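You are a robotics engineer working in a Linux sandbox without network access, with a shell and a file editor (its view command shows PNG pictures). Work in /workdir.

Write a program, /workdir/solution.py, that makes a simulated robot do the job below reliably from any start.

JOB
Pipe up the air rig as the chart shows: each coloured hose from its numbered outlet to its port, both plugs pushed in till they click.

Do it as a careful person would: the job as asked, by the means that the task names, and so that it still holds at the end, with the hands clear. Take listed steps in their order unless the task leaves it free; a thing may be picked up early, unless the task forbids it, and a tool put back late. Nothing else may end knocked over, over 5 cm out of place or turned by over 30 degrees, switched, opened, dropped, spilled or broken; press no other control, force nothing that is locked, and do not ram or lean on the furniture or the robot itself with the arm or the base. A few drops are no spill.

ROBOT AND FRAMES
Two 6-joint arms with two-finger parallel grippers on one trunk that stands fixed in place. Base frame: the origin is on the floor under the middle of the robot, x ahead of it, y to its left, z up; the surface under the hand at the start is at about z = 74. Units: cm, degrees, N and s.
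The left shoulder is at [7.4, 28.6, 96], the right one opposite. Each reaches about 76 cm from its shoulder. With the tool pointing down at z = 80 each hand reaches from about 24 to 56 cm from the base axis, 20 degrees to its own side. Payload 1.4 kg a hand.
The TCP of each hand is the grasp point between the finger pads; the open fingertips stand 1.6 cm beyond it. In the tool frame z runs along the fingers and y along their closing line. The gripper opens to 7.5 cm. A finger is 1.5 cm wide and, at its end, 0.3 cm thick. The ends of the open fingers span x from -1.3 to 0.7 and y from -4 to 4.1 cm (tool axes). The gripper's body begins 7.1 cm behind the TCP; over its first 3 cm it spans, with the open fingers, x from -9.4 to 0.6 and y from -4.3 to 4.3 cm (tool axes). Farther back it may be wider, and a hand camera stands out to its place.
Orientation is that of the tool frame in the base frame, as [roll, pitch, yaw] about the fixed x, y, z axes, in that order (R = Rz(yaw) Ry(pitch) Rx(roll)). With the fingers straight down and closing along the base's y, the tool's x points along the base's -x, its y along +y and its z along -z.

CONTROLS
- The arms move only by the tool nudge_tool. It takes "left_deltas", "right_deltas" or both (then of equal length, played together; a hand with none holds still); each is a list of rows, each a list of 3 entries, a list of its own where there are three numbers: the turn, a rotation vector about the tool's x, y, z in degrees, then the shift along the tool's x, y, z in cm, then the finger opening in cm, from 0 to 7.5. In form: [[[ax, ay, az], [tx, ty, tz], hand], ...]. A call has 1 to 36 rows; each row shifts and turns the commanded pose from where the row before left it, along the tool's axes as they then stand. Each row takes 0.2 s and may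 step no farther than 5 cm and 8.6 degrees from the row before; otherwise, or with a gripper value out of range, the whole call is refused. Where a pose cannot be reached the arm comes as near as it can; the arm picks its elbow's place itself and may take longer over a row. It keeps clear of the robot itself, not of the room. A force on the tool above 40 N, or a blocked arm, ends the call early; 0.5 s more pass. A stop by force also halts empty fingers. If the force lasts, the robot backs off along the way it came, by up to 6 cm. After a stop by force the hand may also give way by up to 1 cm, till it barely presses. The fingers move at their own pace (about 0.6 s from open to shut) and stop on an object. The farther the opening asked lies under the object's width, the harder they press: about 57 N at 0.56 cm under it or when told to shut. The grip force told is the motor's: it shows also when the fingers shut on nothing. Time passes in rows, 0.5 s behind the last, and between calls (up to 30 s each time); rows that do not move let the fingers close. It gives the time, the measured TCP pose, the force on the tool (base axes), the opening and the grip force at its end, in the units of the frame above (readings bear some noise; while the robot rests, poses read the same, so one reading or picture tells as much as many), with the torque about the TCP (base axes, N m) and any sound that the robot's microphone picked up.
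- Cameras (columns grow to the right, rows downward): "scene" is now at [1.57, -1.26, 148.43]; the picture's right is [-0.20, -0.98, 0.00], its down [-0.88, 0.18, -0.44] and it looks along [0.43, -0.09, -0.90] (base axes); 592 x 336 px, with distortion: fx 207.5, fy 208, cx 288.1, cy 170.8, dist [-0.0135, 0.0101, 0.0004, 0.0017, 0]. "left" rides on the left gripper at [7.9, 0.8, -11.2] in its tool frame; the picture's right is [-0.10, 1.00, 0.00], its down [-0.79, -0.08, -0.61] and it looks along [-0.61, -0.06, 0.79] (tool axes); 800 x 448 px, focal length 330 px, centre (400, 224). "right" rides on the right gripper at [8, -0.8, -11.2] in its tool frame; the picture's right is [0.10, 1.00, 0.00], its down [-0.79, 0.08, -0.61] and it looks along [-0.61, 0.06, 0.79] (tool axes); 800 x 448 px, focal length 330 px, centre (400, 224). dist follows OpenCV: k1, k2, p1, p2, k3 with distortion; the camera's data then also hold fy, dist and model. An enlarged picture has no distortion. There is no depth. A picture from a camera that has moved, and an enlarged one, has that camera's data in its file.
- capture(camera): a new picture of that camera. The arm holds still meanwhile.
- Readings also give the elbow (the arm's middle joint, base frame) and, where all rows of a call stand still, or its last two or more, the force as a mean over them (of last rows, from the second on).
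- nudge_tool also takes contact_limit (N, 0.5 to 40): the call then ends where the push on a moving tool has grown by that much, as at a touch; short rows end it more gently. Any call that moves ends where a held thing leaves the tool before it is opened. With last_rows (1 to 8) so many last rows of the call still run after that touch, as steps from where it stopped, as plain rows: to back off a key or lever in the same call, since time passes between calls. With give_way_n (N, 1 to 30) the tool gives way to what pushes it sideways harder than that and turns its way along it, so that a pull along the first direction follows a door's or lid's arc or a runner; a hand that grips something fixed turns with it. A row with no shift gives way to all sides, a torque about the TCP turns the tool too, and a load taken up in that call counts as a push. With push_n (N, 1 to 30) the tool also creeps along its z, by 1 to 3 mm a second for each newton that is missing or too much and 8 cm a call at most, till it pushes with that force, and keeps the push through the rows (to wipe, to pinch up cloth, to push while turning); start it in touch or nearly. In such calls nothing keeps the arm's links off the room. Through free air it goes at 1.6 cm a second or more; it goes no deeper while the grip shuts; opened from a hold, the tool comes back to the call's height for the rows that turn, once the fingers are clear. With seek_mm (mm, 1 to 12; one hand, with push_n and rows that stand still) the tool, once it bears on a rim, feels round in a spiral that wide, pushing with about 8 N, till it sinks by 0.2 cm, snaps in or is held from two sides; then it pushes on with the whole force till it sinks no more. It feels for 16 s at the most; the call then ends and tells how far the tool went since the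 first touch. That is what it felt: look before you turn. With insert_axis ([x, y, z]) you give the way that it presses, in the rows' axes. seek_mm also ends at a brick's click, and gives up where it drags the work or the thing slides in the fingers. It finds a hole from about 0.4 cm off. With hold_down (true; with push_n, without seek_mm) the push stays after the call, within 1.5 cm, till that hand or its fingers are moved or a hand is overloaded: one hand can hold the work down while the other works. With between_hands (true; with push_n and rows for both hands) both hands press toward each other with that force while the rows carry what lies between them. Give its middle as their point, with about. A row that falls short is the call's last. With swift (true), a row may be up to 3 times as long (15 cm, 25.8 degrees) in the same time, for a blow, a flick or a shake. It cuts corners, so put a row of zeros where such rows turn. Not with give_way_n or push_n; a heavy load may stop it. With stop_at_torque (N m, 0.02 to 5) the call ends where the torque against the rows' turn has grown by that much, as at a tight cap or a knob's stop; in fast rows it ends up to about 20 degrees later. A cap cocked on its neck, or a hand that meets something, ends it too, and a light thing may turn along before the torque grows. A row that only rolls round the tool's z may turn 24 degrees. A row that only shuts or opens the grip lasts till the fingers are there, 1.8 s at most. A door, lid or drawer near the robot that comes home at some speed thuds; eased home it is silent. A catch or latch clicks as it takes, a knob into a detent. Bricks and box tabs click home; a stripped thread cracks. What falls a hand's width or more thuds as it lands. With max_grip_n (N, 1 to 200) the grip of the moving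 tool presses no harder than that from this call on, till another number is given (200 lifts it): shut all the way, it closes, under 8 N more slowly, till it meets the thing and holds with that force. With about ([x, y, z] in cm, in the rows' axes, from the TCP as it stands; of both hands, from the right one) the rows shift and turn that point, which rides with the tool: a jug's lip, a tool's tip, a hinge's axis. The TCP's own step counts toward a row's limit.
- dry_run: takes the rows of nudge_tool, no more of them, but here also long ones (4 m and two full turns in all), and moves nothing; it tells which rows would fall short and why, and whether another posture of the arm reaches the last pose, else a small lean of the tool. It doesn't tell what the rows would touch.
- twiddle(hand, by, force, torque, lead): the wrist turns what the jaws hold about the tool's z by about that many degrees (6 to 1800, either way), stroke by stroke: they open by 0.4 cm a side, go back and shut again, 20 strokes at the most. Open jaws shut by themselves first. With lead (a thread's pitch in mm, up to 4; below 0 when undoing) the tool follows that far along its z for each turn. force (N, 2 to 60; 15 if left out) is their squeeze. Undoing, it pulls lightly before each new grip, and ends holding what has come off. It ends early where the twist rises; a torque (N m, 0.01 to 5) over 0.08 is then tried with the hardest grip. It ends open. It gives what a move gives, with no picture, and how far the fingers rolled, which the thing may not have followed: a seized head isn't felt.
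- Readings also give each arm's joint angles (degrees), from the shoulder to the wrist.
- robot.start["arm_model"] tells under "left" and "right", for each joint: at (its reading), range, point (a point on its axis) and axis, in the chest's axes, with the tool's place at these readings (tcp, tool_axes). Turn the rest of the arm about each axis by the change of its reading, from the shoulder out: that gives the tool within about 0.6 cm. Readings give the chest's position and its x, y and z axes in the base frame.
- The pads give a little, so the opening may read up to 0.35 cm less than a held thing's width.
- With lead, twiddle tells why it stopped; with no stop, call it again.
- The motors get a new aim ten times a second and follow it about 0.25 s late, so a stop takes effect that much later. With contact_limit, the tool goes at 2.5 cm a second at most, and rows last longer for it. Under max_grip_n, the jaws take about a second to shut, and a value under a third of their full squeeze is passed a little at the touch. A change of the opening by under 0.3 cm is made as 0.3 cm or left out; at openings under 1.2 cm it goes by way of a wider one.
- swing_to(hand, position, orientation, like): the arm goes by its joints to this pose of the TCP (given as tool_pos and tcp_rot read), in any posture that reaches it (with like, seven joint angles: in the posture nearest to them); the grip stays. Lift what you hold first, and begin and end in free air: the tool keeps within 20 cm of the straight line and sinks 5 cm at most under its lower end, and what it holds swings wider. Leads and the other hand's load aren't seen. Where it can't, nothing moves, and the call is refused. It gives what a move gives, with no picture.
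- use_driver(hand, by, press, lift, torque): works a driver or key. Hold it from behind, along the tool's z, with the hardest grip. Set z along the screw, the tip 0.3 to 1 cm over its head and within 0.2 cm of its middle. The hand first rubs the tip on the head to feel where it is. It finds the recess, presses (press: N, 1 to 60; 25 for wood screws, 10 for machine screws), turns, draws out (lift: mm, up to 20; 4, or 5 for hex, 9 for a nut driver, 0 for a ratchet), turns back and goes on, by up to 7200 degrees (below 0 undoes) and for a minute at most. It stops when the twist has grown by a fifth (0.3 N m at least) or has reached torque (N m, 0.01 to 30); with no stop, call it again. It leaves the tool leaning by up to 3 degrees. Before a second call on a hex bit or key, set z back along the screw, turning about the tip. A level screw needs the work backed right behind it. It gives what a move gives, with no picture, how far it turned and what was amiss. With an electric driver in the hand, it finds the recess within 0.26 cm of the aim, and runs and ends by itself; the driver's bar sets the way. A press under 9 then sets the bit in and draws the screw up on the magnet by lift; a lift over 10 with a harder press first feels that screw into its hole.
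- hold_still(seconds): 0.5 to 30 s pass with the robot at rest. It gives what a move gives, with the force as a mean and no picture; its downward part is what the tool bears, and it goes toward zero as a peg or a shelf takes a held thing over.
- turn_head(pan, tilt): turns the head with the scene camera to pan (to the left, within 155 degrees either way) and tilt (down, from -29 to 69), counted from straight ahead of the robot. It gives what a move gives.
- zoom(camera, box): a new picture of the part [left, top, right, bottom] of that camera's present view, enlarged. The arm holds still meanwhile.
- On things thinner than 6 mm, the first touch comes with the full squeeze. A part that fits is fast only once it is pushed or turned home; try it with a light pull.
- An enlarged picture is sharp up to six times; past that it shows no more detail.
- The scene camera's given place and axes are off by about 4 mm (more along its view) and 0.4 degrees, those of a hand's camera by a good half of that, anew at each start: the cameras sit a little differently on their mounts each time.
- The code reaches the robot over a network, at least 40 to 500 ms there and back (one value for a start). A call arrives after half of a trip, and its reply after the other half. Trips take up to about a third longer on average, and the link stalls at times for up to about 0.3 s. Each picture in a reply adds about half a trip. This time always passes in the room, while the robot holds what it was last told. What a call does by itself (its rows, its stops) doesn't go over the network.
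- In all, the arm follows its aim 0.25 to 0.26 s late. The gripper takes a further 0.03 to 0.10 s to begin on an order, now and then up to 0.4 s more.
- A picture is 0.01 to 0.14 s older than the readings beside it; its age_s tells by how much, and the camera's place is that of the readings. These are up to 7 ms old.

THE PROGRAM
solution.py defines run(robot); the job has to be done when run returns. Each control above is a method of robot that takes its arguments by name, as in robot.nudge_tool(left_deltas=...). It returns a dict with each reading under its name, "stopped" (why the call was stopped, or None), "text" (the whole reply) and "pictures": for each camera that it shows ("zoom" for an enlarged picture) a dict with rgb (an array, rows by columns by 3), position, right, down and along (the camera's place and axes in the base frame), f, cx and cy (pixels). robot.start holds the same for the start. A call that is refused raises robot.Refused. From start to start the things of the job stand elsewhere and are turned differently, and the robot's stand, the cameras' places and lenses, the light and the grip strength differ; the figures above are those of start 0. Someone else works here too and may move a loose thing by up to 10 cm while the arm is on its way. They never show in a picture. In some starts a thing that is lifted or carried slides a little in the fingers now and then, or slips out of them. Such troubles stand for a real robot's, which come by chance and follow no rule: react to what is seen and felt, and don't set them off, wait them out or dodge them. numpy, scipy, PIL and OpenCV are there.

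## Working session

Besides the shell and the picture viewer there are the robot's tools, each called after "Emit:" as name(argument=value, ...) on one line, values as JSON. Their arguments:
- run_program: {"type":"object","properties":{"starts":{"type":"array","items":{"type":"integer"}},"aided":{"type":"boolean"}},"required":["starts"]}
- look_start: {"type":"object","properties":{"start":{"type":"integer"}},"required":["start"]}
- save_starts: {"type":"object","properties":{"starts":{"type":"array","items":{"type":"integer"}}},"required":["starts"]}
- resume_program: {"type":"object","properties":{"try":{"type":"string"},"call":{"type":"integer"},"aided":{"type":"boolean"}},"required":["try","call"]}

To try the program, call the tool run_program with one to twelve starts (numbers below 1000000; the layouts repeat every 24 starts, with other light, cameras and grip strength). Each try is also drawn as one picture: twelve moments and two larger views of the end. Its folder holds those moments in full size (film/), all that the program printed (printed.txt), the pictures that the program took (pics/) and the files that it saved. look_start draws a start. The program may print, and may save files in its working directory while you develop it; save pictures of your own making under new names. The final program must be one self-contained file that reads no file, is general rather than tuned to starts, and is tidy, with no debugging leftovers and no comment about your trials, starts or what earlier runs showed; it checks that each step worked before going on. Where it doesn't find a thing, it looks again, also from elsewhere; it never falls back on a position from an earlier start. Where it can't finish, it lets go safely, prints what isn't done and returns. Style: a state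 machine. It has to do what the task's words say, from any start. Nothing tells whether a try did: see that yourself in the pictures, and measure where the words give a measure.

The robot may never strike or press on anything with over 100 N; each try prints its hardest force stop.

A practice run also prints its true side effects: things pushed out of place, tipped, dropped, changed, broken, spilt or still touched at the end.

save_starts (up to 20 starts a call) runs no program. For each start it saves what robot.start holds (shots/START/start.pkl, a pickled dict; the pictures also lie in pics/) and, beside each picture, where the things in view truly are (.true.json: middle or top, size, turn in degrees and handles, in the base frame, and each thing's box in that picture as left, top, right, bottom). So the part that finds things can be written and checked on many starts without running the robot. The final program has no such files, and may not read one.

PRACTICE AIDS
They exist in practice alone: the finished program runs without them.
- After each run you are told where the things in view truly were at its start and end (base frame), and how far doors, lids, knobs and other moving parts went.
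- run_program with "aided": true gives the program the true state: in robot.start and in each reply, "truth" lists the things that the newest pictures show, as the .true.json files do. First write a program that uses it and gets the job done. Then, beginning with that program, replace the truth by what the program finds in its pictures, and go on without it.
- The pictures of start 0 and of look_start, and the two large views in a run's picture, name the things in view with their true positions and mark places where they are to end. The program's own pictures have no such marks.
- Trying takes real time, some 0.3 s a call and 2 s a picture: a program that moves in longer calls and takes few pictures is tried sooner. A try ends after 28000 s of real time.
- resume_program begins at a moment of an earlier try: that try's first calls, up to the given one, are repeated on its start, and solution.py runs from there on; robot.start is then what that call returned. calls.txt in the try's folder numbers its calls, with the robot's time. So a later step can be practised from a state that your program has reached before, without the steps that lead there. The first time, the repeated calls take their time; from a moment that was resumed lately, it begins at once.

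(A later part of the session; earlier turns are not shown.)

```bash
cd /workdir && cat src/70_job.py
```

```text
# ---------------------------------------------------------------- the job

class Job:
    """The state machine: each state is a method that gives the next one."""
    MOST_ROUNDS = 70  # moves and recoveries in all
    AIMS = ((0, 0), (0, 0), (0, 0), (0, 0.2), (0, -0.2), (0.2, 0), (-0.2, 0))  # left and up, try by try at a socket
    # y (to the arm's own side), x, z and tilt of the hand's looks for the rig, and of those in reserve
    SEARCH = ((38, 42, 94, 10), (18, 42, 94, 15), (14, 27, 94, 5), (0, 40, 89, 28))
    WIDER_SEARCH = ((25, 30, 98, 25), (5, 30, 98, 25), (-5, 28, 92, 20), (12, 36, 90, 35))
    STATIONS = ((-2, 38), (-12, 22), (-26, 24), (-26, -2), (-12, 2), (-12, -18), (-26, -26), (-2, -38))  # rig axes

    def __init__(self, robot):
        self.robot = robot
        left, right = Arm(robot, "left"), Arm(robot, "right")
        left.other, right.other = right, left
        self.arms = {"left": left, "right": right}
        self.rig = Rig(self.arms)
        self.calibrated = set()
        self.chart = {}  # the two sockets of each colour
        self.filled = {}  # the colour in each socket that has its plug
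        self.clicked = set()
        self.lead = np.zeros(2)  # how far left and up a stroke at the socket has to be aimed
        self.left_in = Counter()  # how often a plug was let go in a socket without a click
        self.failures = []  # places where a grasp did not work
        self.rounds = self.tries = 0
        self.busy = None  # the arm that is over the bench
        self.bench = self.move = self.held = self.hole = self.sight = None

    def run(self):
        state = self.find_rig
        while state:
            try:
                state = state()
            except (Trouble, self.robot.Refused) as trouble:
                print("Trouble:", trouble)
                state = self.recover

    # ---- getting about

    def travel(self, arm, pose, opening=None, height=None):
        arm.move(*([pose] if self.rig.place is None else route(arm, self.rig, arm.pose, pose, height)), opening=opening)

    def park(self, arm):
        self.travel(arm, (np.array([24.0, 44.0 * SIDES[arm.side], 95.0]), hand_axes(0, 5)), 7.5)

    def go(self, arm, pose, opening=None):
        """Brings an arm to a pose, once the other one is out of the way."""
        if self.busy is arm.other:
            self.park(arm.other)
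        self.busy = arm
        self.travel(arm, pose, opening)

    def look_from(self, arm, place, heading, tilt):
        self.go(arm, within_reach(arm, (np.array(place, float), hand_axes(heading, tilt))), 7.5)
        return arm.look()

    # ---- finding things

    def find_rig(self):
        """Finds the rig with each hand's camera and calibrates that arm on it."""
        for arm in self.arms.values():
            self.park(arm)
        for side in sorted(set(SIDES) - self.calibrated):
            arm, sign, views, first = self.arms[side], SIDES[side], [], None
            for search in (self.SEARCH, self.WIDER_SEARCH):
                if first is None:
                    views += [self.look_from(arm, (x, y * sign, z), 0, tilt) for y, x, z, tilt in search]
                    views[0].balance()
                    first = next(filter(self.rig.find, sorted(views, key=lambda view: -len(ring_blobs(view)))), None)
            if first is None:
                print("The", side, "hand's camera does not find the rig.")
                return self.finish
            self.rig.measure_fingertips(views)
            for view in sorted(views, key=lambda view: np.linalg.norm(view.q - first.q))[1:]:
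                self.rig.add(view, reach=1.5)
            for y, heading, tilt in ((20, -30, 30), (-3, 15, 25), (10, 0, 30)):
                place = self.rig.place[0] - 11, y * sign, 87 if heading else 84
                self.rig.add(self.look_from(arm, place, heading * sign, tilt), reach=1.5)
            self.calibrated.add(side)
        return self.read_chart

    def read_chart(self):
        """Looks at the chart until two views read the same."""
        readings = []
        for back, height, tilt in ((-7, 104, 46), (-12, 107, 42), (-4, 102, 50)):
            for side, across, heading in (("right", -2, 8), ("left", 9, -8), ("left", 15, -15), ("right", -8, 12)):
                x, y, _ = self.rig.point([back, across, 0])
                chart = chart_in(self.look_from(self.arms[side], (x, y, height), heading, tilt), self.rig)
                if chart in readings:
                    self.chart = chart
                    return self.survey
                readings += [chart] if chart else []
        print("The chart cannot be read.")
        return self.finish

    def survey(self):
        """Looks over the bench and the sockets."""
        if self.rounds >= self.MOST_ROUNDS:
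            return self.finish
        stations, views = [self.rig.point([u, v, 0]) for u, v in self.STATIONS], []
        for arm in sorted(self.arms.values(), key=lambda arm: arm is not self.busy):
            own = [place for place in stations if (place[1] > 0) == (arm.side == "left")]
            for x, y, _ in sorted(own, key=lambda place: abs(place[1]), reverse=arm is not self.busy):
                place = np.array([max(x, 25), y, 94])
                tilt = next((tilt for tilt in (0, 5, 10) if arm.reaches((place, hand_axes(0, tilt)))), 15)
                views.append(self.look_from(arm, place, 0, tilt))
                label_view(views[-1], self.rig)
        self.filled = {}
        for colour, names in self.chart.items():
            for name in names:
                shown = plug_shown(views, self.rig, name, colour)
                if name in self.clicked and shown is not False or shown and self.left_in[name] > 2:
                    self.filled[name] = colour
                elif shown and self.left_in[name]:
                    return self.plan_retake(name, colour)
        loose = Counter(colour for colour, names in self.chart.items() for name in names if name not in self.filled)
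        if not loose:
            return self.finish
        self.bench = Bench(self.rig, views, loose, self.filled)
        self.bench.guess_hidden(loose, self.filled)
        return self.choose

    def choose(self):
        self.rounds += 1
        self.move = Planner(self.rig, self.bench, self.chart, self.filled, self.failures).next_move()
        if self.move:
            return self.take_hose if self.move.grasp.by_hose else self.take_plug
        if not self.failures:
            return self.finish
        self.failures.clear()
        return self.survey

    # ---- taking and laying down

    def hover(self, place, heading, hints=()):
        """Looks from just above a grasp; gives what that view shows of the bench."""
        arm, plug, grasp = self.move[:3]
        arm.adrift = True
        self.go(arm, grip_pose(place, heading, grasp.tilt, 5.5), 3.0)
        view = arm.look()
        label_view(view, self.rig)
        return Bench(self.rig, [view], {plug.colour: 2}, self.filled, hints)

    def shut_on(self, pose, opening, narrowest, widest):
        """Goes down to a pose and shuts the fingers there on something of such a width."""
        arm = self.move.arm
        if not hand_fits(self.rig, pose, margin=-0.1):
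            raise Trouble("the hand has no room")
        arm.move(shifted(pose, 1.9 * UP), opening=opening)
        arm.settle(shifted(pose, 1.7 * UP), GRIP, 0.15, 3)
        arm.move(shifted(pose, 0.2 * UP), step=0.6)
        arm.settle(pose, GRIP, 0.15, 2)
        arm.play([], 0.0, still=5)
        if not narrowest < arm.width < widest:
            raise Trouble("the fingers shut on %.1f cm" % arm.width)

    def grip_plug(self, plug, pose, opening):
        """Takes a plug by its sleeve, and notes how it sits in the fingers."""
        self.shut_on(pose, opening, 1.0, 1.4)
        tool = self.move.arm.pose[1]
        along = unit(tool.T @ plug.axes[:, 0] * [1, 0, 1])
        left = np.array([0, np.sign(tool[:, 1] @ plug.axes[:, 1]), 0])
        self.held = Plug(plug.colour, GRIP, np.c_[along, left, np.cross(along, left)])
        self.tries, self.lead = 0, np.zeros(2)

    def take_plug(self):
        plug, grasp = self.move[1:3]
        swing = grasp.heading - plug.heading
        self.failures.append(grasp.place)
        for _ in range(2):
            expected, bench = plug, self.hover(plug.place, plug.heading + swing, [plug])
            plug = min(bench.plugs, key=lambda plug: np.linalg.norm(plug.place - expected.place), default=None)
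            if plug is None or np.linalg.norm(plug.place - expected.place) > 2.5 or abs(wrap(plug.heading - expected.heading)) > 35:
                raise Trouble("the plug is not where it was")
            if np.linalg.norm(plug.place - expected.place) < 1.2:
                break
        heading = plug.heading + swing
        place, opening, _ = straddle(bench, bench.room(plug, bench.hose_at(plug)), plug.place, heading, SLEEVE_RADIUS)
        self.grip_plug(plug, grip_pose(place, heading, grasp.tilt, TOUCH), opening)
        self.failures.pop()
        return self.carry if self.move.socket else self.lay

    def take_hose(self):
        plug, grasp = self.move[1:3]
        self.failures.append(grasp.place)
        bench = self.hover(grasp.place, grasp.heading)
        stretch = bench.stretch_at(plug.colour, grasp.place, grasp.heading)
        if stretch is None or abs(wrap(stretch[1] - grasp.heading)) > 35:
            raise Trouble("the hose is not where it was")
        place, heading, cells = stretch
        place, opening, _ = straddle(bench, bench.room(passed=cells), place, heading, HOSE_RADIUS + 0.15)
        self.shut_on(grip_pose(place, heading, grasp.tilt, TOUCH), opening, 0.12, 0.7)
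        self.move.arm.play([], max_grip_n=HOSE_SQUEEZE)
        self.held = plug
        return self.draw_clear

    def draw_clear(self):
        """Draws a hose that lies beside the rig outward, so that its plugs do not catch on the rig's corner."""
        arm = self.move.arm
        depth, across, _ = self.rig.local(arm.pose[0])
        if depth > -4:
            outward = np.sign(across) * 8 * self.rig.axes[:, 1] - 2 * self.rig.axes[:, 0]
            arm.move(shifted(arm.pose, 2 * UP), within_reach(arm, shifted(arm.pose, 2 * UP + outward)), step=1.5)
        return self.lay

    def lay(self):
        """Lays what is held on its spot."""
        arm, _, grasp, _, spot = self.move
        pose = grip_pose(*spot, grasp.tilt, 0.1)
        self.travel(arm, shifted(pose, 2.5 * UP), height=DRAG if grasp.by_hose else None)
        arm.move(shifted(pose, 0.5 * UP), step=0.7)
        arm.settle(pose, GRIP, 0.25, 2)
        return self.let_go

    def put_back(self):
        """Gives up a plug for now: it goes back to where it lay."""
        self.hole = None
        self.failures.append(self.move.grasp.place)
        self.move = self.move._replace(socket=None, spot=self.move.grasp[:2])
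        return self.lay

    def let_go(self):
        arm = self.busy
        if self.hole is not None and self.move.socket not in self.filled:
            self.left_in[self.move.socket] += 1
        self.held = self.hole = None
        arm.play([], max(2.6, arm.opening), still=4, max_grip_n=200)
        arm.move(within_reach(arm, shifted(arm.pose, 5 * UP)), step=1.5)
        return self.survey if self.chart else self.find_rig

    # ---- plugging in

    def entry(self, depth):
        """The hand's pose with the held plug's tip so deep in the socket."""
        return placing(self.held, self.hole + (depth - TIP) * self.rig.axes[:, 0], self.rig.axes)

    def tip(self):
        """Where the held plug's tip is from the socket's mouth: inward, to the left and up."""
        place, tool = self.move.arm.pose
        return (place + tool @ self.held.point(TIP) - self.hole) @ self.rig.axes

    def press(self, force, rows, still=3):
        """Pushes the held plug along the socket's axis, building the force up over some rows; says if it clicked."""
        arm = self.move.arm
        arm.anchor()
        before = arm.command
        target = arm.joints_for(self.entry(max(self.tip()[0], 0) + 0.15 * np.sign(force)))
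        command = target + np.clip((target - arm.q) / 0.3, -1, 1) * arm.lag(target)
        command += arm.strain(target, self.held.place, force * self.rig.axes[:, 0])
        arm.play([before + (command - before) * (k + 1) / rows for k in range(rows)], still=still)
        if arm.width < 0.8:
            raise Trouble("the plug has left the fingers")
        return "snap" in arm.reply["text"]

    def shove(self, force, rows):
        """Presses and slackens again; says if the plug clicked."""
        arm = self.move.arm
        clicked = self.press(force, rows)
        arm.play([arm.q])
        return clicked or "snap" in arm.reply["text"]

    def stroke(self, depth, force=0.0):
        """Runs the tip along the socket's axis to a depth; gives how far beside its aim it ended."""
        arm, aim = self.move.arm, np.add(self.AIMS[self.tries], (0, DROOP))
        start, end = (shifted(self.entry(d), self.rig.axes[:, 1:] @ (aim + self.lead)) for d in (depth - 1.5, depth))
        arm.stroke(start, end, arm.strain(arm.q, self.held.place, force * self.rig.axes[:, 0]))
        return self.tip()[1:] - aim

    def carry(self):
        hole = self.rig.socket(self.move.socket)
        self.clicked.discard(self.move.socket)
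        self.travel(self.move.arm, placing(self.held, hole - (TIP + 3.0) * self.rig.axes[:, 0], self.rig.axes))
        self.hole = hole
        return self.align

    def align(self):
        """Stops the plug's tip before its socket, and sees how the two stand to each other."""
        arm = self.move.arm
        if arm.width < 0.8:
            raise Trouble("the plug has left the fingers")
        if self.tries >= len(self.AIMS):
            return self.put_back
        miss = self.stroke(-1.5)
        if self.tries == 0:
            self.lead -= miss
        view = arm.look(HAND_ZOOM)
        self.held = fit_held(view, self.held)
        if self.held.score < 0.2 or not hand_fits(self.rig, self.entry(1.4), margin=-0.8):
            return self.put_back
        seen, score = find_hole(view, self.rig, self.move.socket, self.held)
        self.hole = seen if score > 0.6 else self.hole
        self.sight = unit(self.held.point(TIP) - (view.position - view.tool[0]) @ view.tool[1])
        return self.push

    def push(self):
        """Feels the tip into the socket. Where it meets the rim instead, that tells how far from the camera it is."""
        miss, touch = self.stroke(0.3, 3), self.tip()[0]
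        if self.shove(12, 4):
            return self.check
        if self.tip()[0] > touch + 0.15:
            return self.seat
        self.lead -= miss
        self.held.place = self.held.place - self.sight * np.clip(touch, -0.6, 0.6) / (self.sight @ self.held.axes[:, 0])
        self.tries += 1
        return self.align

    def seat(self):
        """Pushes a plug that has found its socket home."""
        for force in (21, 23, 25):
            if self.shove(force, 8):
                return self.check
        return self.withdraw

    def check(self):
        """Tries the plug that has clicked with a light pull."""
        depth = self.tip()[0]
        self.shove(-4, 3)
        if self.tip()[0] < depth - 0.7:
            return self.withdraw
        self.filled[self.move.socket] = self.held.colour
        self.clicked.add(self.move.socket)
        print("The", self.held.colour, "plug has clicked into", self.move.socket)
        return self.let_go

    def withdraw(self):
        """Draws the plug back from its socket for another try; one that sticks stays there for now."""
        self.tries += 1
        self.move.arm.move(self.entry(-2.0), step=0.8)
        return self.let_go if self.tip()[0] > 0 else self.align

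    def plan_retake(self, name, colour):
        self.rounds += 1
        self.left_in[name] += 1
        inward = self.rig.axes[:, 0]
        plug = Plug(colour, self.rig.socket(name) - 1.8 * inward, self.rig.axes)
        grasp = Grasp(plug.place - 12 * inward, plug.heading, PLUG_TILTS[0], 2.6, False)
        self.move = Move(arms_for(self.rig, name)[0], plug, grasp, name, None)
        return self.retake

    def retake(self):
        """Takes hold again of a plug that sits in its socket without having clicked."""
        arm, plug, grasp, name, _ = self.move
        pose = socket_pose(self.rig, name)
        arm.adrift = True
        self.go(arm, shifted(pose, 3.5 * UP), grasp.opening)
        self.grip_plug(plug, pose, grasp.opening)
        self.hole = arm.pose[0] + arm.pose[1] @ self.held.point(1.8)
        return self.seat

    # ---- ending

    def recover(self):
        """After trouble: puts a held plug back where it lay, or lets go, and then looks again."""
        self.rounds += 1
        if self.rounds > self.MOST_ROUNDS + 6:
            return self.report
        for arm in self.arms.values():
            arm.adrift = True
        if self.busy is None:
            return self.find_rig
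        if self.held and self.move.socket and self.busy.width > 0.8 and (self.hole is None or self.tip()[0] < -0.5):
            return self.put_back
        return self.let_go

    def finish(self):
        self.rounds = max(self.rounds, self.MOST_ROUNDS)
        for arm in self.arms.values():
            self.park(arm)
        return self.report

    def report(self):
        missing = [name for name in Rig.SOCKETS if name not in self.clicked]
        print("Not done: no plug has clicked into " + ", ".join(missing) if missing else "All hoses are plugged in.")


def run(robot):
    Job(robot).run()
```

```bash
cd /workdir && cat src/20_rig.py src/25_chart.py src/30_plug.py
```

```text
# ---------------------------------------------------------------- the rig

class Rig:
    """The rig's place, and the calibration of both arms on the blue rings of its sockets."""
    SOCKETS = {"LID UP": 18.2, "LID DOWN": 13.2, "1": 7.6, "2": 3.8, "3": 0.0, "4": -3.8, "5": -7.6,
               "CLAMP SHUT": -13.8, "SWING OVER": -20.4, "SWING HOME": -25.4}  # leftward from outlet 3
    HEIGHT = TABLE + 3.55
    # how far an arm may be off: its joints, its camera's turn and shift, its base
    PRIOR = np.r_[[0.5, 0.5, 0.5, 2.5, 2.0, 2.5], [0.22] * 3, [0.15, 0.15, 0.45], [0.8, 0.3, 0.2]]
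    SLACK = np.array([0.15, 0.08, 0.08, 0.15, 0.15, 0.15])  # and each joint in one picture
    FINGERTIPS = np.array([[0.57, -3.9, 1.27], [0.57, 3.9, 1.27]])  # as measure_fingertips sees them, tool axes

    def __init__(self, arms):
        self.arms = arms
        self.place = None  # x, y and heading at the ring of outlet 3
        self.sightings = []  # (view, socket names, pixels)
        self.fingertips = []  # (view, pixels)

    @property
    def axes(self):
        """Into the face, to the left and up."""
        return frame(self.place[2])

    def point(self, local):
        return np.array([self.place[0], self.place[1], self.HEIGHT]) + np.asarray(local, float) @ self.axes.T

    def local(self, points):
        return (points - self.point([0, 0, 0])) @ self.axes

    def socket(self, name):
        return self.point([0, self.SOCKETS[name], 0])

    def find(self, view):
        """Adds a view whose rings alone tell which socket is which; says whether they do."""
        pixels = ring_blobs(view)
        names = self.name_rings(view.on_level(pixels, self.HEIGHT)) if len(pixels) >= 6 else {}
        if not names:
            return False
        pixels = pixels[list(names.values())]
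        if self.place is None:
            offsets = np.array([self.SOCKETS[name] for name in names])
            x, y, _ = view.on_level(pixels, self.HEIGHT).mean(axis=0)
            self.place = np.array([x, y - offsets.mean(), 0.0])
        self.sightings.append((view, list(names), pixels))
        self.calibrate()
        self.sightings.pop()
        return self.add(view, reach=1.0)

    def name_rings(self, points):
        """Socket names for ring places, by their spacing; nothing unless one naming is clearly best."""
        offsets = np.array(list(self.SOCKETS.values()))
        namings = {}
        for i, j in itertools.permutations(range(len(points)), 2):
            line = points[i] - points[j]
            length = np.linalg.norm(line)
            if length < 8 or abs(heading_of(line) - 90) > 35:
                continue
            along, beside = (points - points[j]) @ line / length, np.cross(points - points[j], line)[:, 2] / length
            for a, b in itertools.combinations(offsets, 2):
                if 0.75 < length / (a - b) < 1.33:
                    miss = np.hypot(along * (a - b) / length + b - offsets[:, None], beside)
                    pairs = tuple((s, miss[s].argmin()) for s in np.flatnonzero(miss.min(axis=1) < 0.5))
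                    namings[pairs] = len(pairs)
        best = max(namings, key=namings.get, default=())
        rival = max((n for pairs, n in namings.items() if len(set(pairs) & set(best)) < 2), default=0)
        if len(best) < 6 or rival >= len(best):
            return {}
        return {list(self.SOCKETS)[s]: i for s, i in best}

    def add(self, view, names=SOCKETS, reach=0.6):
        """Measures the rings near where they are expected, and calibrates anew."""
        view.place_camera()
        seen = {name: self.measure_ring(view, name, reach) for name in names}
        seen = {name: pixel for name, pixel in seen.items() if pixel is not None}
        if len(seen) < 2:
            return False
        self.sightings.append((view, list(seen), np.array(list(seen.values()))))
        self.calibrate()
        good = [name for name in seen if np.linalg.norm(view.project(self.socket(name)) - seen[name]) < 1.2]
        if len(good) < len(seen):
            self.sightings.pop()
            if len(good) >= 2:
                self.sightings.append((view, good, np.array([seen[name] for name in good])))
            self.calibrate()
        return len(good) >= 2

    def face_patch(self, view, name, half, cell, picture=None):
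        """The picture of the face round a socket as seen from straight ahead, or None."""
        ticks = np.arange(-round(half / cell), round(half / cell) + 1) * cell
        left, up = np.meshgrid(ticks, ticks)
        pixels = view.project(self.point(np.dstack([0 * left, left + self.SOCKETS[name], up])))
        if not view.holds(pixels[len(ticks) // 2, len(ticks) // 2], 8):
            return None
        return view.sample(pixels, picture)

    def measure_ring(self, view, name, reach):
        """The pixel of a ring's middle, or None where it is not plainly seen."""
        cell = 0.04
        sight = self.socket(name) - view.position
        distance = np.linalg.norm(sight)
        if distance > 55 or sight @ self.axes[:, 0] < 0.45 * distance:
            return None
        patch = self.face_patch(view, name, 1.2 + reach, cell)
        if patch is None:
            return None
        radius = np.hypot(*np.mgrid[-30:31, -30:31]) * cell
        blur = 0.9 * distance / view.f / cell
        ring = cv2.GaussianBlur(np.float32((radius > 0.75) & (radius < 1.0)), (0, 0), blur)
        score = cv2.matchTemplate(np.clip(blueness(patch), 0, 0.4), ring, cv2.TM_CCOEFF_NORMED)
        peak = peak_of(score)
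        if peak is None or score.max() < 0.75:
            return None
        left, up = (peak - (len(score) - 1) / 2) * cell
        return view.project(self.point([0, left + self.SOCKETS[name], up]))

    def measure_fingertips(self, views):
        """Finds the open fingers' ends in views of one camera; they tell how it sits on the hand."""
        view = views[0]
        light = np.max([other.colours.max(axis=2) for other in views], axis=0)
        pixels, expected = [], view.project(view.tool[0] + self.FINGERTIPS @ view.tool[1].T)
        for pixel in np.int32(expected):
            (left, top), (right, bottom) = pixel - 28, pixel + 28
            window = cv2.resize(light[top:bottom, left:right], None, fx=4, fy=4, interpolation=cv2.INTER_CUBIC)
            dark, bright = np.percentile(window, [3, 70])
            _, blobs, stats, _ = cv2.connectedComponentsWithStats(np.uint8(window < (dark + bright) / 2))
            finger = np.argwhere(blobs == 1 + stats[1:, cv2.CC_STAT_AREA].argmax())
            if dark > 0.6 * bright or finger[0, 0] == 0:
                return False
            pixels.append((finger[:960, ::-1].mean(axis=0) + 0.5) / 4 - 0.5 + [left, top])
        if abs(np.diff(pixels - expected, axis=0)[0, 1]) > 4:
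            return False
        self.fingertips.append((view, np.array(pixels)))
        return True

    def calibrate(self):
        """Fits the rig's place and the errors of both arms to all the rings and fingertips seen."""
        arms = list(self.arms.values())
        prior = np.r_[self.PRIOR, self.PRIOR, 100.0, 100.0, 10.0]
        for _ in range(4):
            state = np.concatenate([np.r_[arm.offset, arm.mount, arm.base] for arm in arms] + [self.place])
            normal = np.diag(prior ** -2.0)
            pull = -normal @ np.r_[state[:30], 0, 0, state[32]]
            for view, pixels in self.fingertips:
                view.place_camera()
                points = view.tool[0] + self.FINGERTIPS @ view.tool[1].T
                slopes = np.zeros((4, 33))
                slopes[:, 15 * arms.index(view.arm) + 6:][:, :6] = view.slopes(points)[0][:, 6:12]
                normal += slopes.T @ slopes / 0.7 ** 2
                pull += slopes.T @ (pixels - view.project(points)).ravel() / 0.7 ** 2
            for view, names, pixels in self.sightings:
                points = np.array([self.socket(name) for name in names])
                view.slack = np.zeros(6)
                view.place_camera()
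                miss = (pixels - view.project(points)).ravel()
                by_arm, by_point = view.slopes(points)
                slopes = np.zeros((len(miss), 33))
                slopes[:, 15 * arms.index(view.arm):][:, :15] = by_arm
                slopes[:, 30:32] = by_point[:, :, :2].reshape(-1, 2)
                swing = np.cross(UP, points - self.point([0, 0, 0])) * np.pi / 180
                slopes[:, 32] = np.einsum("nij,nj->ni", by_point, swing).ravel()
                by_slack = by_arm[:, :6] * self.SLACK
                loose = by_slack @ by_slack.T
                noise = np.full(len(miss), 0.25 ** 2)
                left_over = noise * np.linalg.solve(loose + np.diag(noise), miss)
                weight = np.linalg.inv(loose + np.diag(noise + left_over ** 2))
                normal += slopes.T @ weight @ slopes
                pull += slopes.T @ weight @ miss
                view.slack = self.SLACK * (by_slack.T @ weight @ miss)
            change = np.linalg.solve(normal, pull)
            state += change
            for arm, errors in zip(arms, state[:30].reshape(2, 15)):
                arm.offset, arm.mount, arm.base = np.split(errors, [6, 12])
            self.place = state[30:]
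            if np.abs(change).max() < 0.02:
                break
        for view, _, _ in self.sightings:
            view.place_camera()


def blueness(rgb):
    return (rgb[..., 2] - rgb[..., 0]) / (rgb[..., 2] + rgb[..., 0] + 0.1)


def peak_of(score):
    """The column and row of a map's highest point, or None where that is at its edge."""
    row, column = np.unravel_index(score.argmax(), score.shape)
    if not (0 < row < score.shape[0] - 1 and 0 < column < score.shape[1] - 1):
        return None
    lines = score[row, column - 1:column + 2], score[row - 1:row + 2, column]
    return np.array([column, row]) + [(a - c) / (2 * (a - 2 * b + c) - 1e-9) for a, b, c in lines]


def ring_blobs(view):
    """The pixels of all blue rings in a picture."""
    blue = cv2.resize(blueness(view.colours), None, fx=3, fy=3, interpolation=cv2.INTER_CUBIC)
    found = []
    for threshold in (0.08, 0.13, 0.19):
        contours, nesting = cv2.findContours(np.uint8(blue > threshold), cv2.RETR_CCOMP, cv2.CHAIN_APPROX_NONE)
        for index, inner in enumerate(contours):
            parent = nesting[0][index][3]
            if parent < 0 or len(inner) < 20:
                continue
            outer = contours[parent]
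            middle, size, _ = cv2.fitEllipse(outer)
            pixel = (np.array(middle) + 0.5) / 3 - 0.5
            area = cv2.contourArea(outer)
            if (abs(area / (np.pi / 4 * size[0] * size[1] + 1) - 1) < 0.05 and cv2.contourArea(inner) > 0.15 * area
                    and all(np.linalg.norm(pixel - other) > 4 for other in found)):
                found.append(pixel)
    return np.array(found).reshape(-1, 2)



# ---------------------------------------------------------------- the chart

OUTLETS = [name for name in Rig.SOCKETS if name.isdigit()]
PORTS = [name for name in Rig.SOCKETS if not name.isdigit()]
CHART_CELL = 0.1


def chart_patch(view, rig):
    """The picture of what stands behind the rig, leaning back like a chart, as seen from straight ahead."""
    left, up = np.meshgrid(np.arange(42, -36, -CHART_CELL), np.arange(30, 0, -CHART_CELL))
    return view.sample(view.project(rig.point(np.dstack([17 + 0.37 * up, left, 0.93 * up + TABLE - Rig.HEIGHT]))))


def chart_bars(patch):
    """The left and right end of each colour's bar, or None unless they all stand in one column."""
    bars = {}
    for colour in sorted(COLOURS, key=lambda colour: colour == "black"):
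        strength = cv2.morphologyEx(tint(patch, colour), cv2.MORPH_TOPHAT, np.ones((21, 1)))
        mask = cv2.morphologyEx(np.uint8(strength > 0.35), cv2.MORPH_OPEN, np.ones((3, 25)))
        count, blobs, stats, middles = cv2.connectedComponentsWithStats(mask)
        fits = [k for k in range(1, count) if 90 < stats[k, cv2.CC_STAT_WIDTH] < 200 and stats[k, cv2.CC_STAT_HEIGHT] < 28
                and all(abs(middles[k, 0] - ends[:, 0].mean()) < 40 and abs(middles[k, 1] - ends[:, 1].mean()) > 20
                        for ends in bars.values())]
        if not fits:
            return None
        rows, columns = np.nonzero(blobs == max(fits, key=lambda k: strength[blobs == k].sum()))
        ends = np.array([columns.min(), columns.max()])
        bars[colour] = np.c_[ends, np.polyval(np.polyfit(columns, rows, 1), ends)]
    return bars


def shape_of(ink):
    """The ink of a word, stretched to a fixed size; the product of two such shapes tells how alike they are."""
    left, top, width, height = cv2.boundingRect(np.uint8(ink > 0.5))
    shape = cv2.resize(np.float32(ink[top:top + height, left:left + width]), (48, 16), interpolation=cv2.INTER_AREA)
    shape = cv2.GaussianBlur(shape, (0, 0), 1.2)
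    return unit((shape - shape.mean()).ravel())


def printed(word):
    canvas = np.zeros((80, 260), np.uint8)
    return shape_of(cv2.putText(canvas, word, (10, 60), cv2.FONT_HERSHEY_SIMPLEX, 2, 255, 7) / 255)


def last_word(patch, ends):
    """The shape of the last word in the box to the right of a bar."""
    along, across = np.meshgrid(np.arange(1.03, 2.24, 0.004), np.arange(-0.12, 0.12, 0.004))
    way = ends[1] - ends[0]
    pixels = ends[0] + along[..., None] * way + across[..., None] * [0, way[0]]
    grey = cv2.remap(patch.mean(axis=2), np.float32(pixels), None, cv2.INTER_CUBIC)
    dark, paper = np.percentile(grey, [2, 70])
    ink = np.clip((paper - grey) / (paper - dark + 1e-6), 0, 1)
    _, blobs, stats, _ = cv2.connectedComponentsWithStats(np.uint8(ink > 0.5))
    letters = np.isin(blobs, [k for k, (_, top, _, height, area) in enumerate(stats)
                              if top > 0 and 18 < height < 44 and area > 80])
    columns = np.flatnonzero(letters.any(axis=0))
    if len(columns) == 0:
        return np.zeros(48 * 16)
    gaps = np.flatnonzero(np.diff(columns) > 11)
    letters[:, :columns[gaps[-1] + 1 if len(gaps) else 0]] = False
    return shape_of(ink * cv2.dilate(np.uint8(letters), np.ones((3, 3))))


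def chart_in(view, rig):
    """The outlet and the port of each colour, or None unless the view shows them plainly.
    The chart has a row for each outlet, in the order of their numbers."""
    patch = chart_patch(view, rig)
    bars = chart_bars(patch)
    if bars is None:
        return None
    colours = sorted(bars, key=lambda colour: bars[colour][:, 1].mean())
    words = np.array([printed(name.split()[-1]) for name in PORTS])
    likeness = np.array([words @ last_word(patch, bars[colour]) for colour in colours])
    rows, columns = linear_sum_assignment(-likeness)
    if np.sum(likeness[rows, columns] > 0.7) < len(rows) - 1:
        return None
    return {colour: (outlet, PORTS[column]) for colour, outlet, column in zip(colours, OUTLETS, columns)}

# ---------------------------------------------------------------- plugs

COLOURS = ("blue", "red", "yellow", "black", "green")
HOSE_RADIUS = 0.25
SLEEVE_RADIUS = 0.65
TIP = 3.03  # from the sleeve's middle to the tip of the nose
TAIL = 1.92  # and to where the hose begins


def tint(rgb, colour):
    """How much each pixel has of a hose colour, however bright the light; for black, how dark it is."""
    red, green, blue = np.moveaxis(np.log(rgb + np.float32(0.03)), -1, 0)
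    if colour == "red":
        return red - green - 0.5 * np.abs(green - blue)
    if colour == "green":
        return green - np.maximum(red, blue)
    if colour == "blue":
        return blue - red
    if colour == "yellow":
        return np.minimum(red, green) - blue - 0.1
    return -np.maximum(np.maximum(red, green), blue)


def plug_part(sides, *rings):
    """The corners of a convex part of the plug, from (place along the axis, radius) of its rings."""
    angles = (np.arange(sides) + 0.5) * 2 * np.pi / sides
    return np.vstack([np.c_[np.full(sides, x), r * np.cos(angles), r * np.sin(angles)] for x, r in rings])


PLUG_PARTS = [  # from the hose to the nose: corners, and whether it has the hose's colour
    (plug_part(12, (-TAIL - 1.0, HOSE_RADIUS), (-TAIL - 0.02, HOSE_RADIUS)), True),
    (plug_part(16, (-TAIL - 0.02, 0.34), (-TAIL, 0.34)), True),
    (plug_part(16, (-TAIL, 0.36), (-1.13, 0.47)), False),
    (plug_part(8, (-1.13, 0.704), (1.13, 0.704)), True),
    (plug_part(16, (1.13, 0.61), (1.63, 0.61)), False),
    (plug_part(16, (1.63, 0.3), (TIP - 0.2, 0.3), (TIP, 0.2)), False),
]


class Plug:
    """A plug's colour and pose: the middle of its sleeve, and axes with x toward the nose."""

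    def __init__(self, colour, place, axes, score=0.0):
        self.colour, self.place, self.axes, self.score = colour, place, axes, score

    @property
    def heading(self):
        return heading_of(self.axes[:, 0])

    def point(self, along):
        return self.place + along * self.axes[:, 0]

    def outline(self, view, spacing=0.14):
        """Points on the plug's edges that a view shows (plug axes), the edges' directions, and their kind:
        1 where the hose's colour lies inside the edge, -1 where it lies outside, 0 between greys."""
        camera = (view.position - self.place) @ self.axes
        parts = sorted(PLUG_PARTS, key=lambda part: max(part[0][:, 0].min() - camera[0], camera[0] - part[0][:, 0].max()))
        hulls = []
        for corners, _ in parts:
            pixels = view.project(self.place + corners @ self.axes.T)
            order = cv2.convexHull(np.float32(pixels), returnPoints=False)[:, 0]
            hulls.append((corners[order], pixels[order]))
        scale = view.f / np.linalg.norm(camera)
        found = []
        for k, (corners, pixels) in enumerate(hulls):
            lengths = np.linalg.norm(np.roll(pixels, -1, axis=0) - pixels, axis=1)
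            marks = np.arange(spacing / 2, lengths.sum() / scale, spacing) * scale
            side = np.searchsorted(np.cumsum(lengths), marks)
            ways = (np.roll(corners, -1, axis=0) - corners)[side]
            points = corners[side] + ways * (1 - (np.cumsum(lengths)[side] - marks) / lengths[side])[:, None]
            spots = view.project(self.place + points @ self.axes.T)
            within = [depth_inside(other, spots) / scale for _, other in hulls]
            shown = points[:, 0] > -TAIL - 0.95
            for nearer in within[:k]:
                shown &= nearer < -0.03
            behind = np.zeros(len(points))
            for other in range(len(parts) - 1, k, -1):
                behind[within[other] > 0.02] = parts[other][1]
            kind = parts[k][1] - behind
            shown &= (kind != 0) | (not parts[k][1])
            found.append((points[shown], unit(ways[shown]), kind[shown]))
        return [np.concatenate(column) for column in zip(*found)]


def depth_inside(polygon, spots):
    """How far spots lie inside a convex polygon; below zero outside it."""
    sides = unit(np.roll(polygon, -1, axis=0) - polygon)
    away = spots[:, None] - polygon
    return (sides[:, 0] * away[..., 1] - sides[:, 1] * away[..., 0]).min(axis=1)


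class Edges:
    """The edges of a view round a plug, blurred by some length, to hold poses of the plug against."""

    def __init__(self, view, plug, blur):
        self.view = view
        scale = view.f / np.linalg.norm(plug.place - view.position)
        middle = view.project(plug.place)
        self.corner = np.clip(middle - 6 * scale, 0, np.array(view.rgb.shape[1::-1]) - 8).astype(int)
        end = np.maximum(middle + 6 * scale, self.corner + 8).astype(int)
        crop = view.colours[self.corner[1]:end[1], self.corner[0]:end[0]]
        sigma = max(blur * scale, 0.5)
        layers = cv2.GaussianBlur(np.dstack([tint(crop, plug.colour), tint(crop, "black")]), (0, 0), sigma)
        slopes = [cv2.Sobel(layers, cv2.CV_32F, dx, 1 - dx) for dx in (1, 0)]
        self.slopes = np.dstack(slopes) * np.float32(np.hypot(sigma, 0.8) * 2.5 / 8)
        self.points, self.ways, self.kind = plug.outline(view)

    def scores(self, places, axes):
        """How well the outline lies on edges for each of many poses, from 0 to 1."""
        points = places[:, None] + self.points @ axes.transpose(0, 2, 1)
        pixels = self.view.project(points)
        ways = unit(self.view.project(points + 0.1 * self.ways @ axes.transpose(0, 2, 1)) - pixels)
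        slopes = self.view.sample(pixels - self.corner, self.slopes)
        inward = slopes[..., 2:] * ways[..., :1] - slopes[..., :2] * ways[..., 1:]
        hue = inward[..., 0] * self.kind
        grey = np.abs(inward[..., 1])
        fits = np.where(self.kind != 0, hue / (np.abs(hue) + 0.3), 0.6 * grey / (grey + 0.15))
        return (fits * self.view.holds(pixels, 1)).sum(axis=1) / np.where(self.kind != 0, 1.0, 0.6).sum()


def fit_plug(views, plug, spread, blurs=(0.2, 0.1, 0.04), draws=150):
    """The pose near a plug's that best suits the views. The spread says how far it may lie off:
    along, to the left and up (plug axes), then by turns about the left and the up axis."""
    random = np.random.default_rng(0)
    spread = np.array(spread, float)
    mean, cover = np.zeros(5), np.diag(spread ** 2 + 1e-10)
    best = plug

    def poses(changes):
        turns = Rotation.from_rotvec(np.c_[0 * changes[:, 0], changes[:, 3:]], degrees=True).as_matrix()
        return plug.place + changes[:, :3] @ plug.axes.T, plug.axes @ turns

    for blur in blurs:
        edges = [Edges(view, best, blur) for view in views]
        for _ in range(4):
            changes = np.vstack([mean, random.multivariate_normal(mean, cover, draws, method="cholesky")])
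            scores = np.mean([edge.scores(*poses(changes)) for edge in edges], axis=0)
            ranks = np.argsort(-scores + 0.002 * ((changes / (spread + 1e-5)) ** 2).sum(axis=1))
            elite = changes[ranks[:draws // 8]]
            cover = 0.8 * (elite - mean).T @ (elite - mean) / len(elite) + 0.2 * cover
            mean = elite[:draws // 20].mean(axis=0)
        places, axes = poses(mean[None])
        best = Plug(plug.colour, places[0], axes[0], np.mean([edge.scores(places, axes)[0] for edge in edges]))
        cover = cover + np.diag((0.15 * spread) ** 2) * blur / blurs[0]
    return best
```

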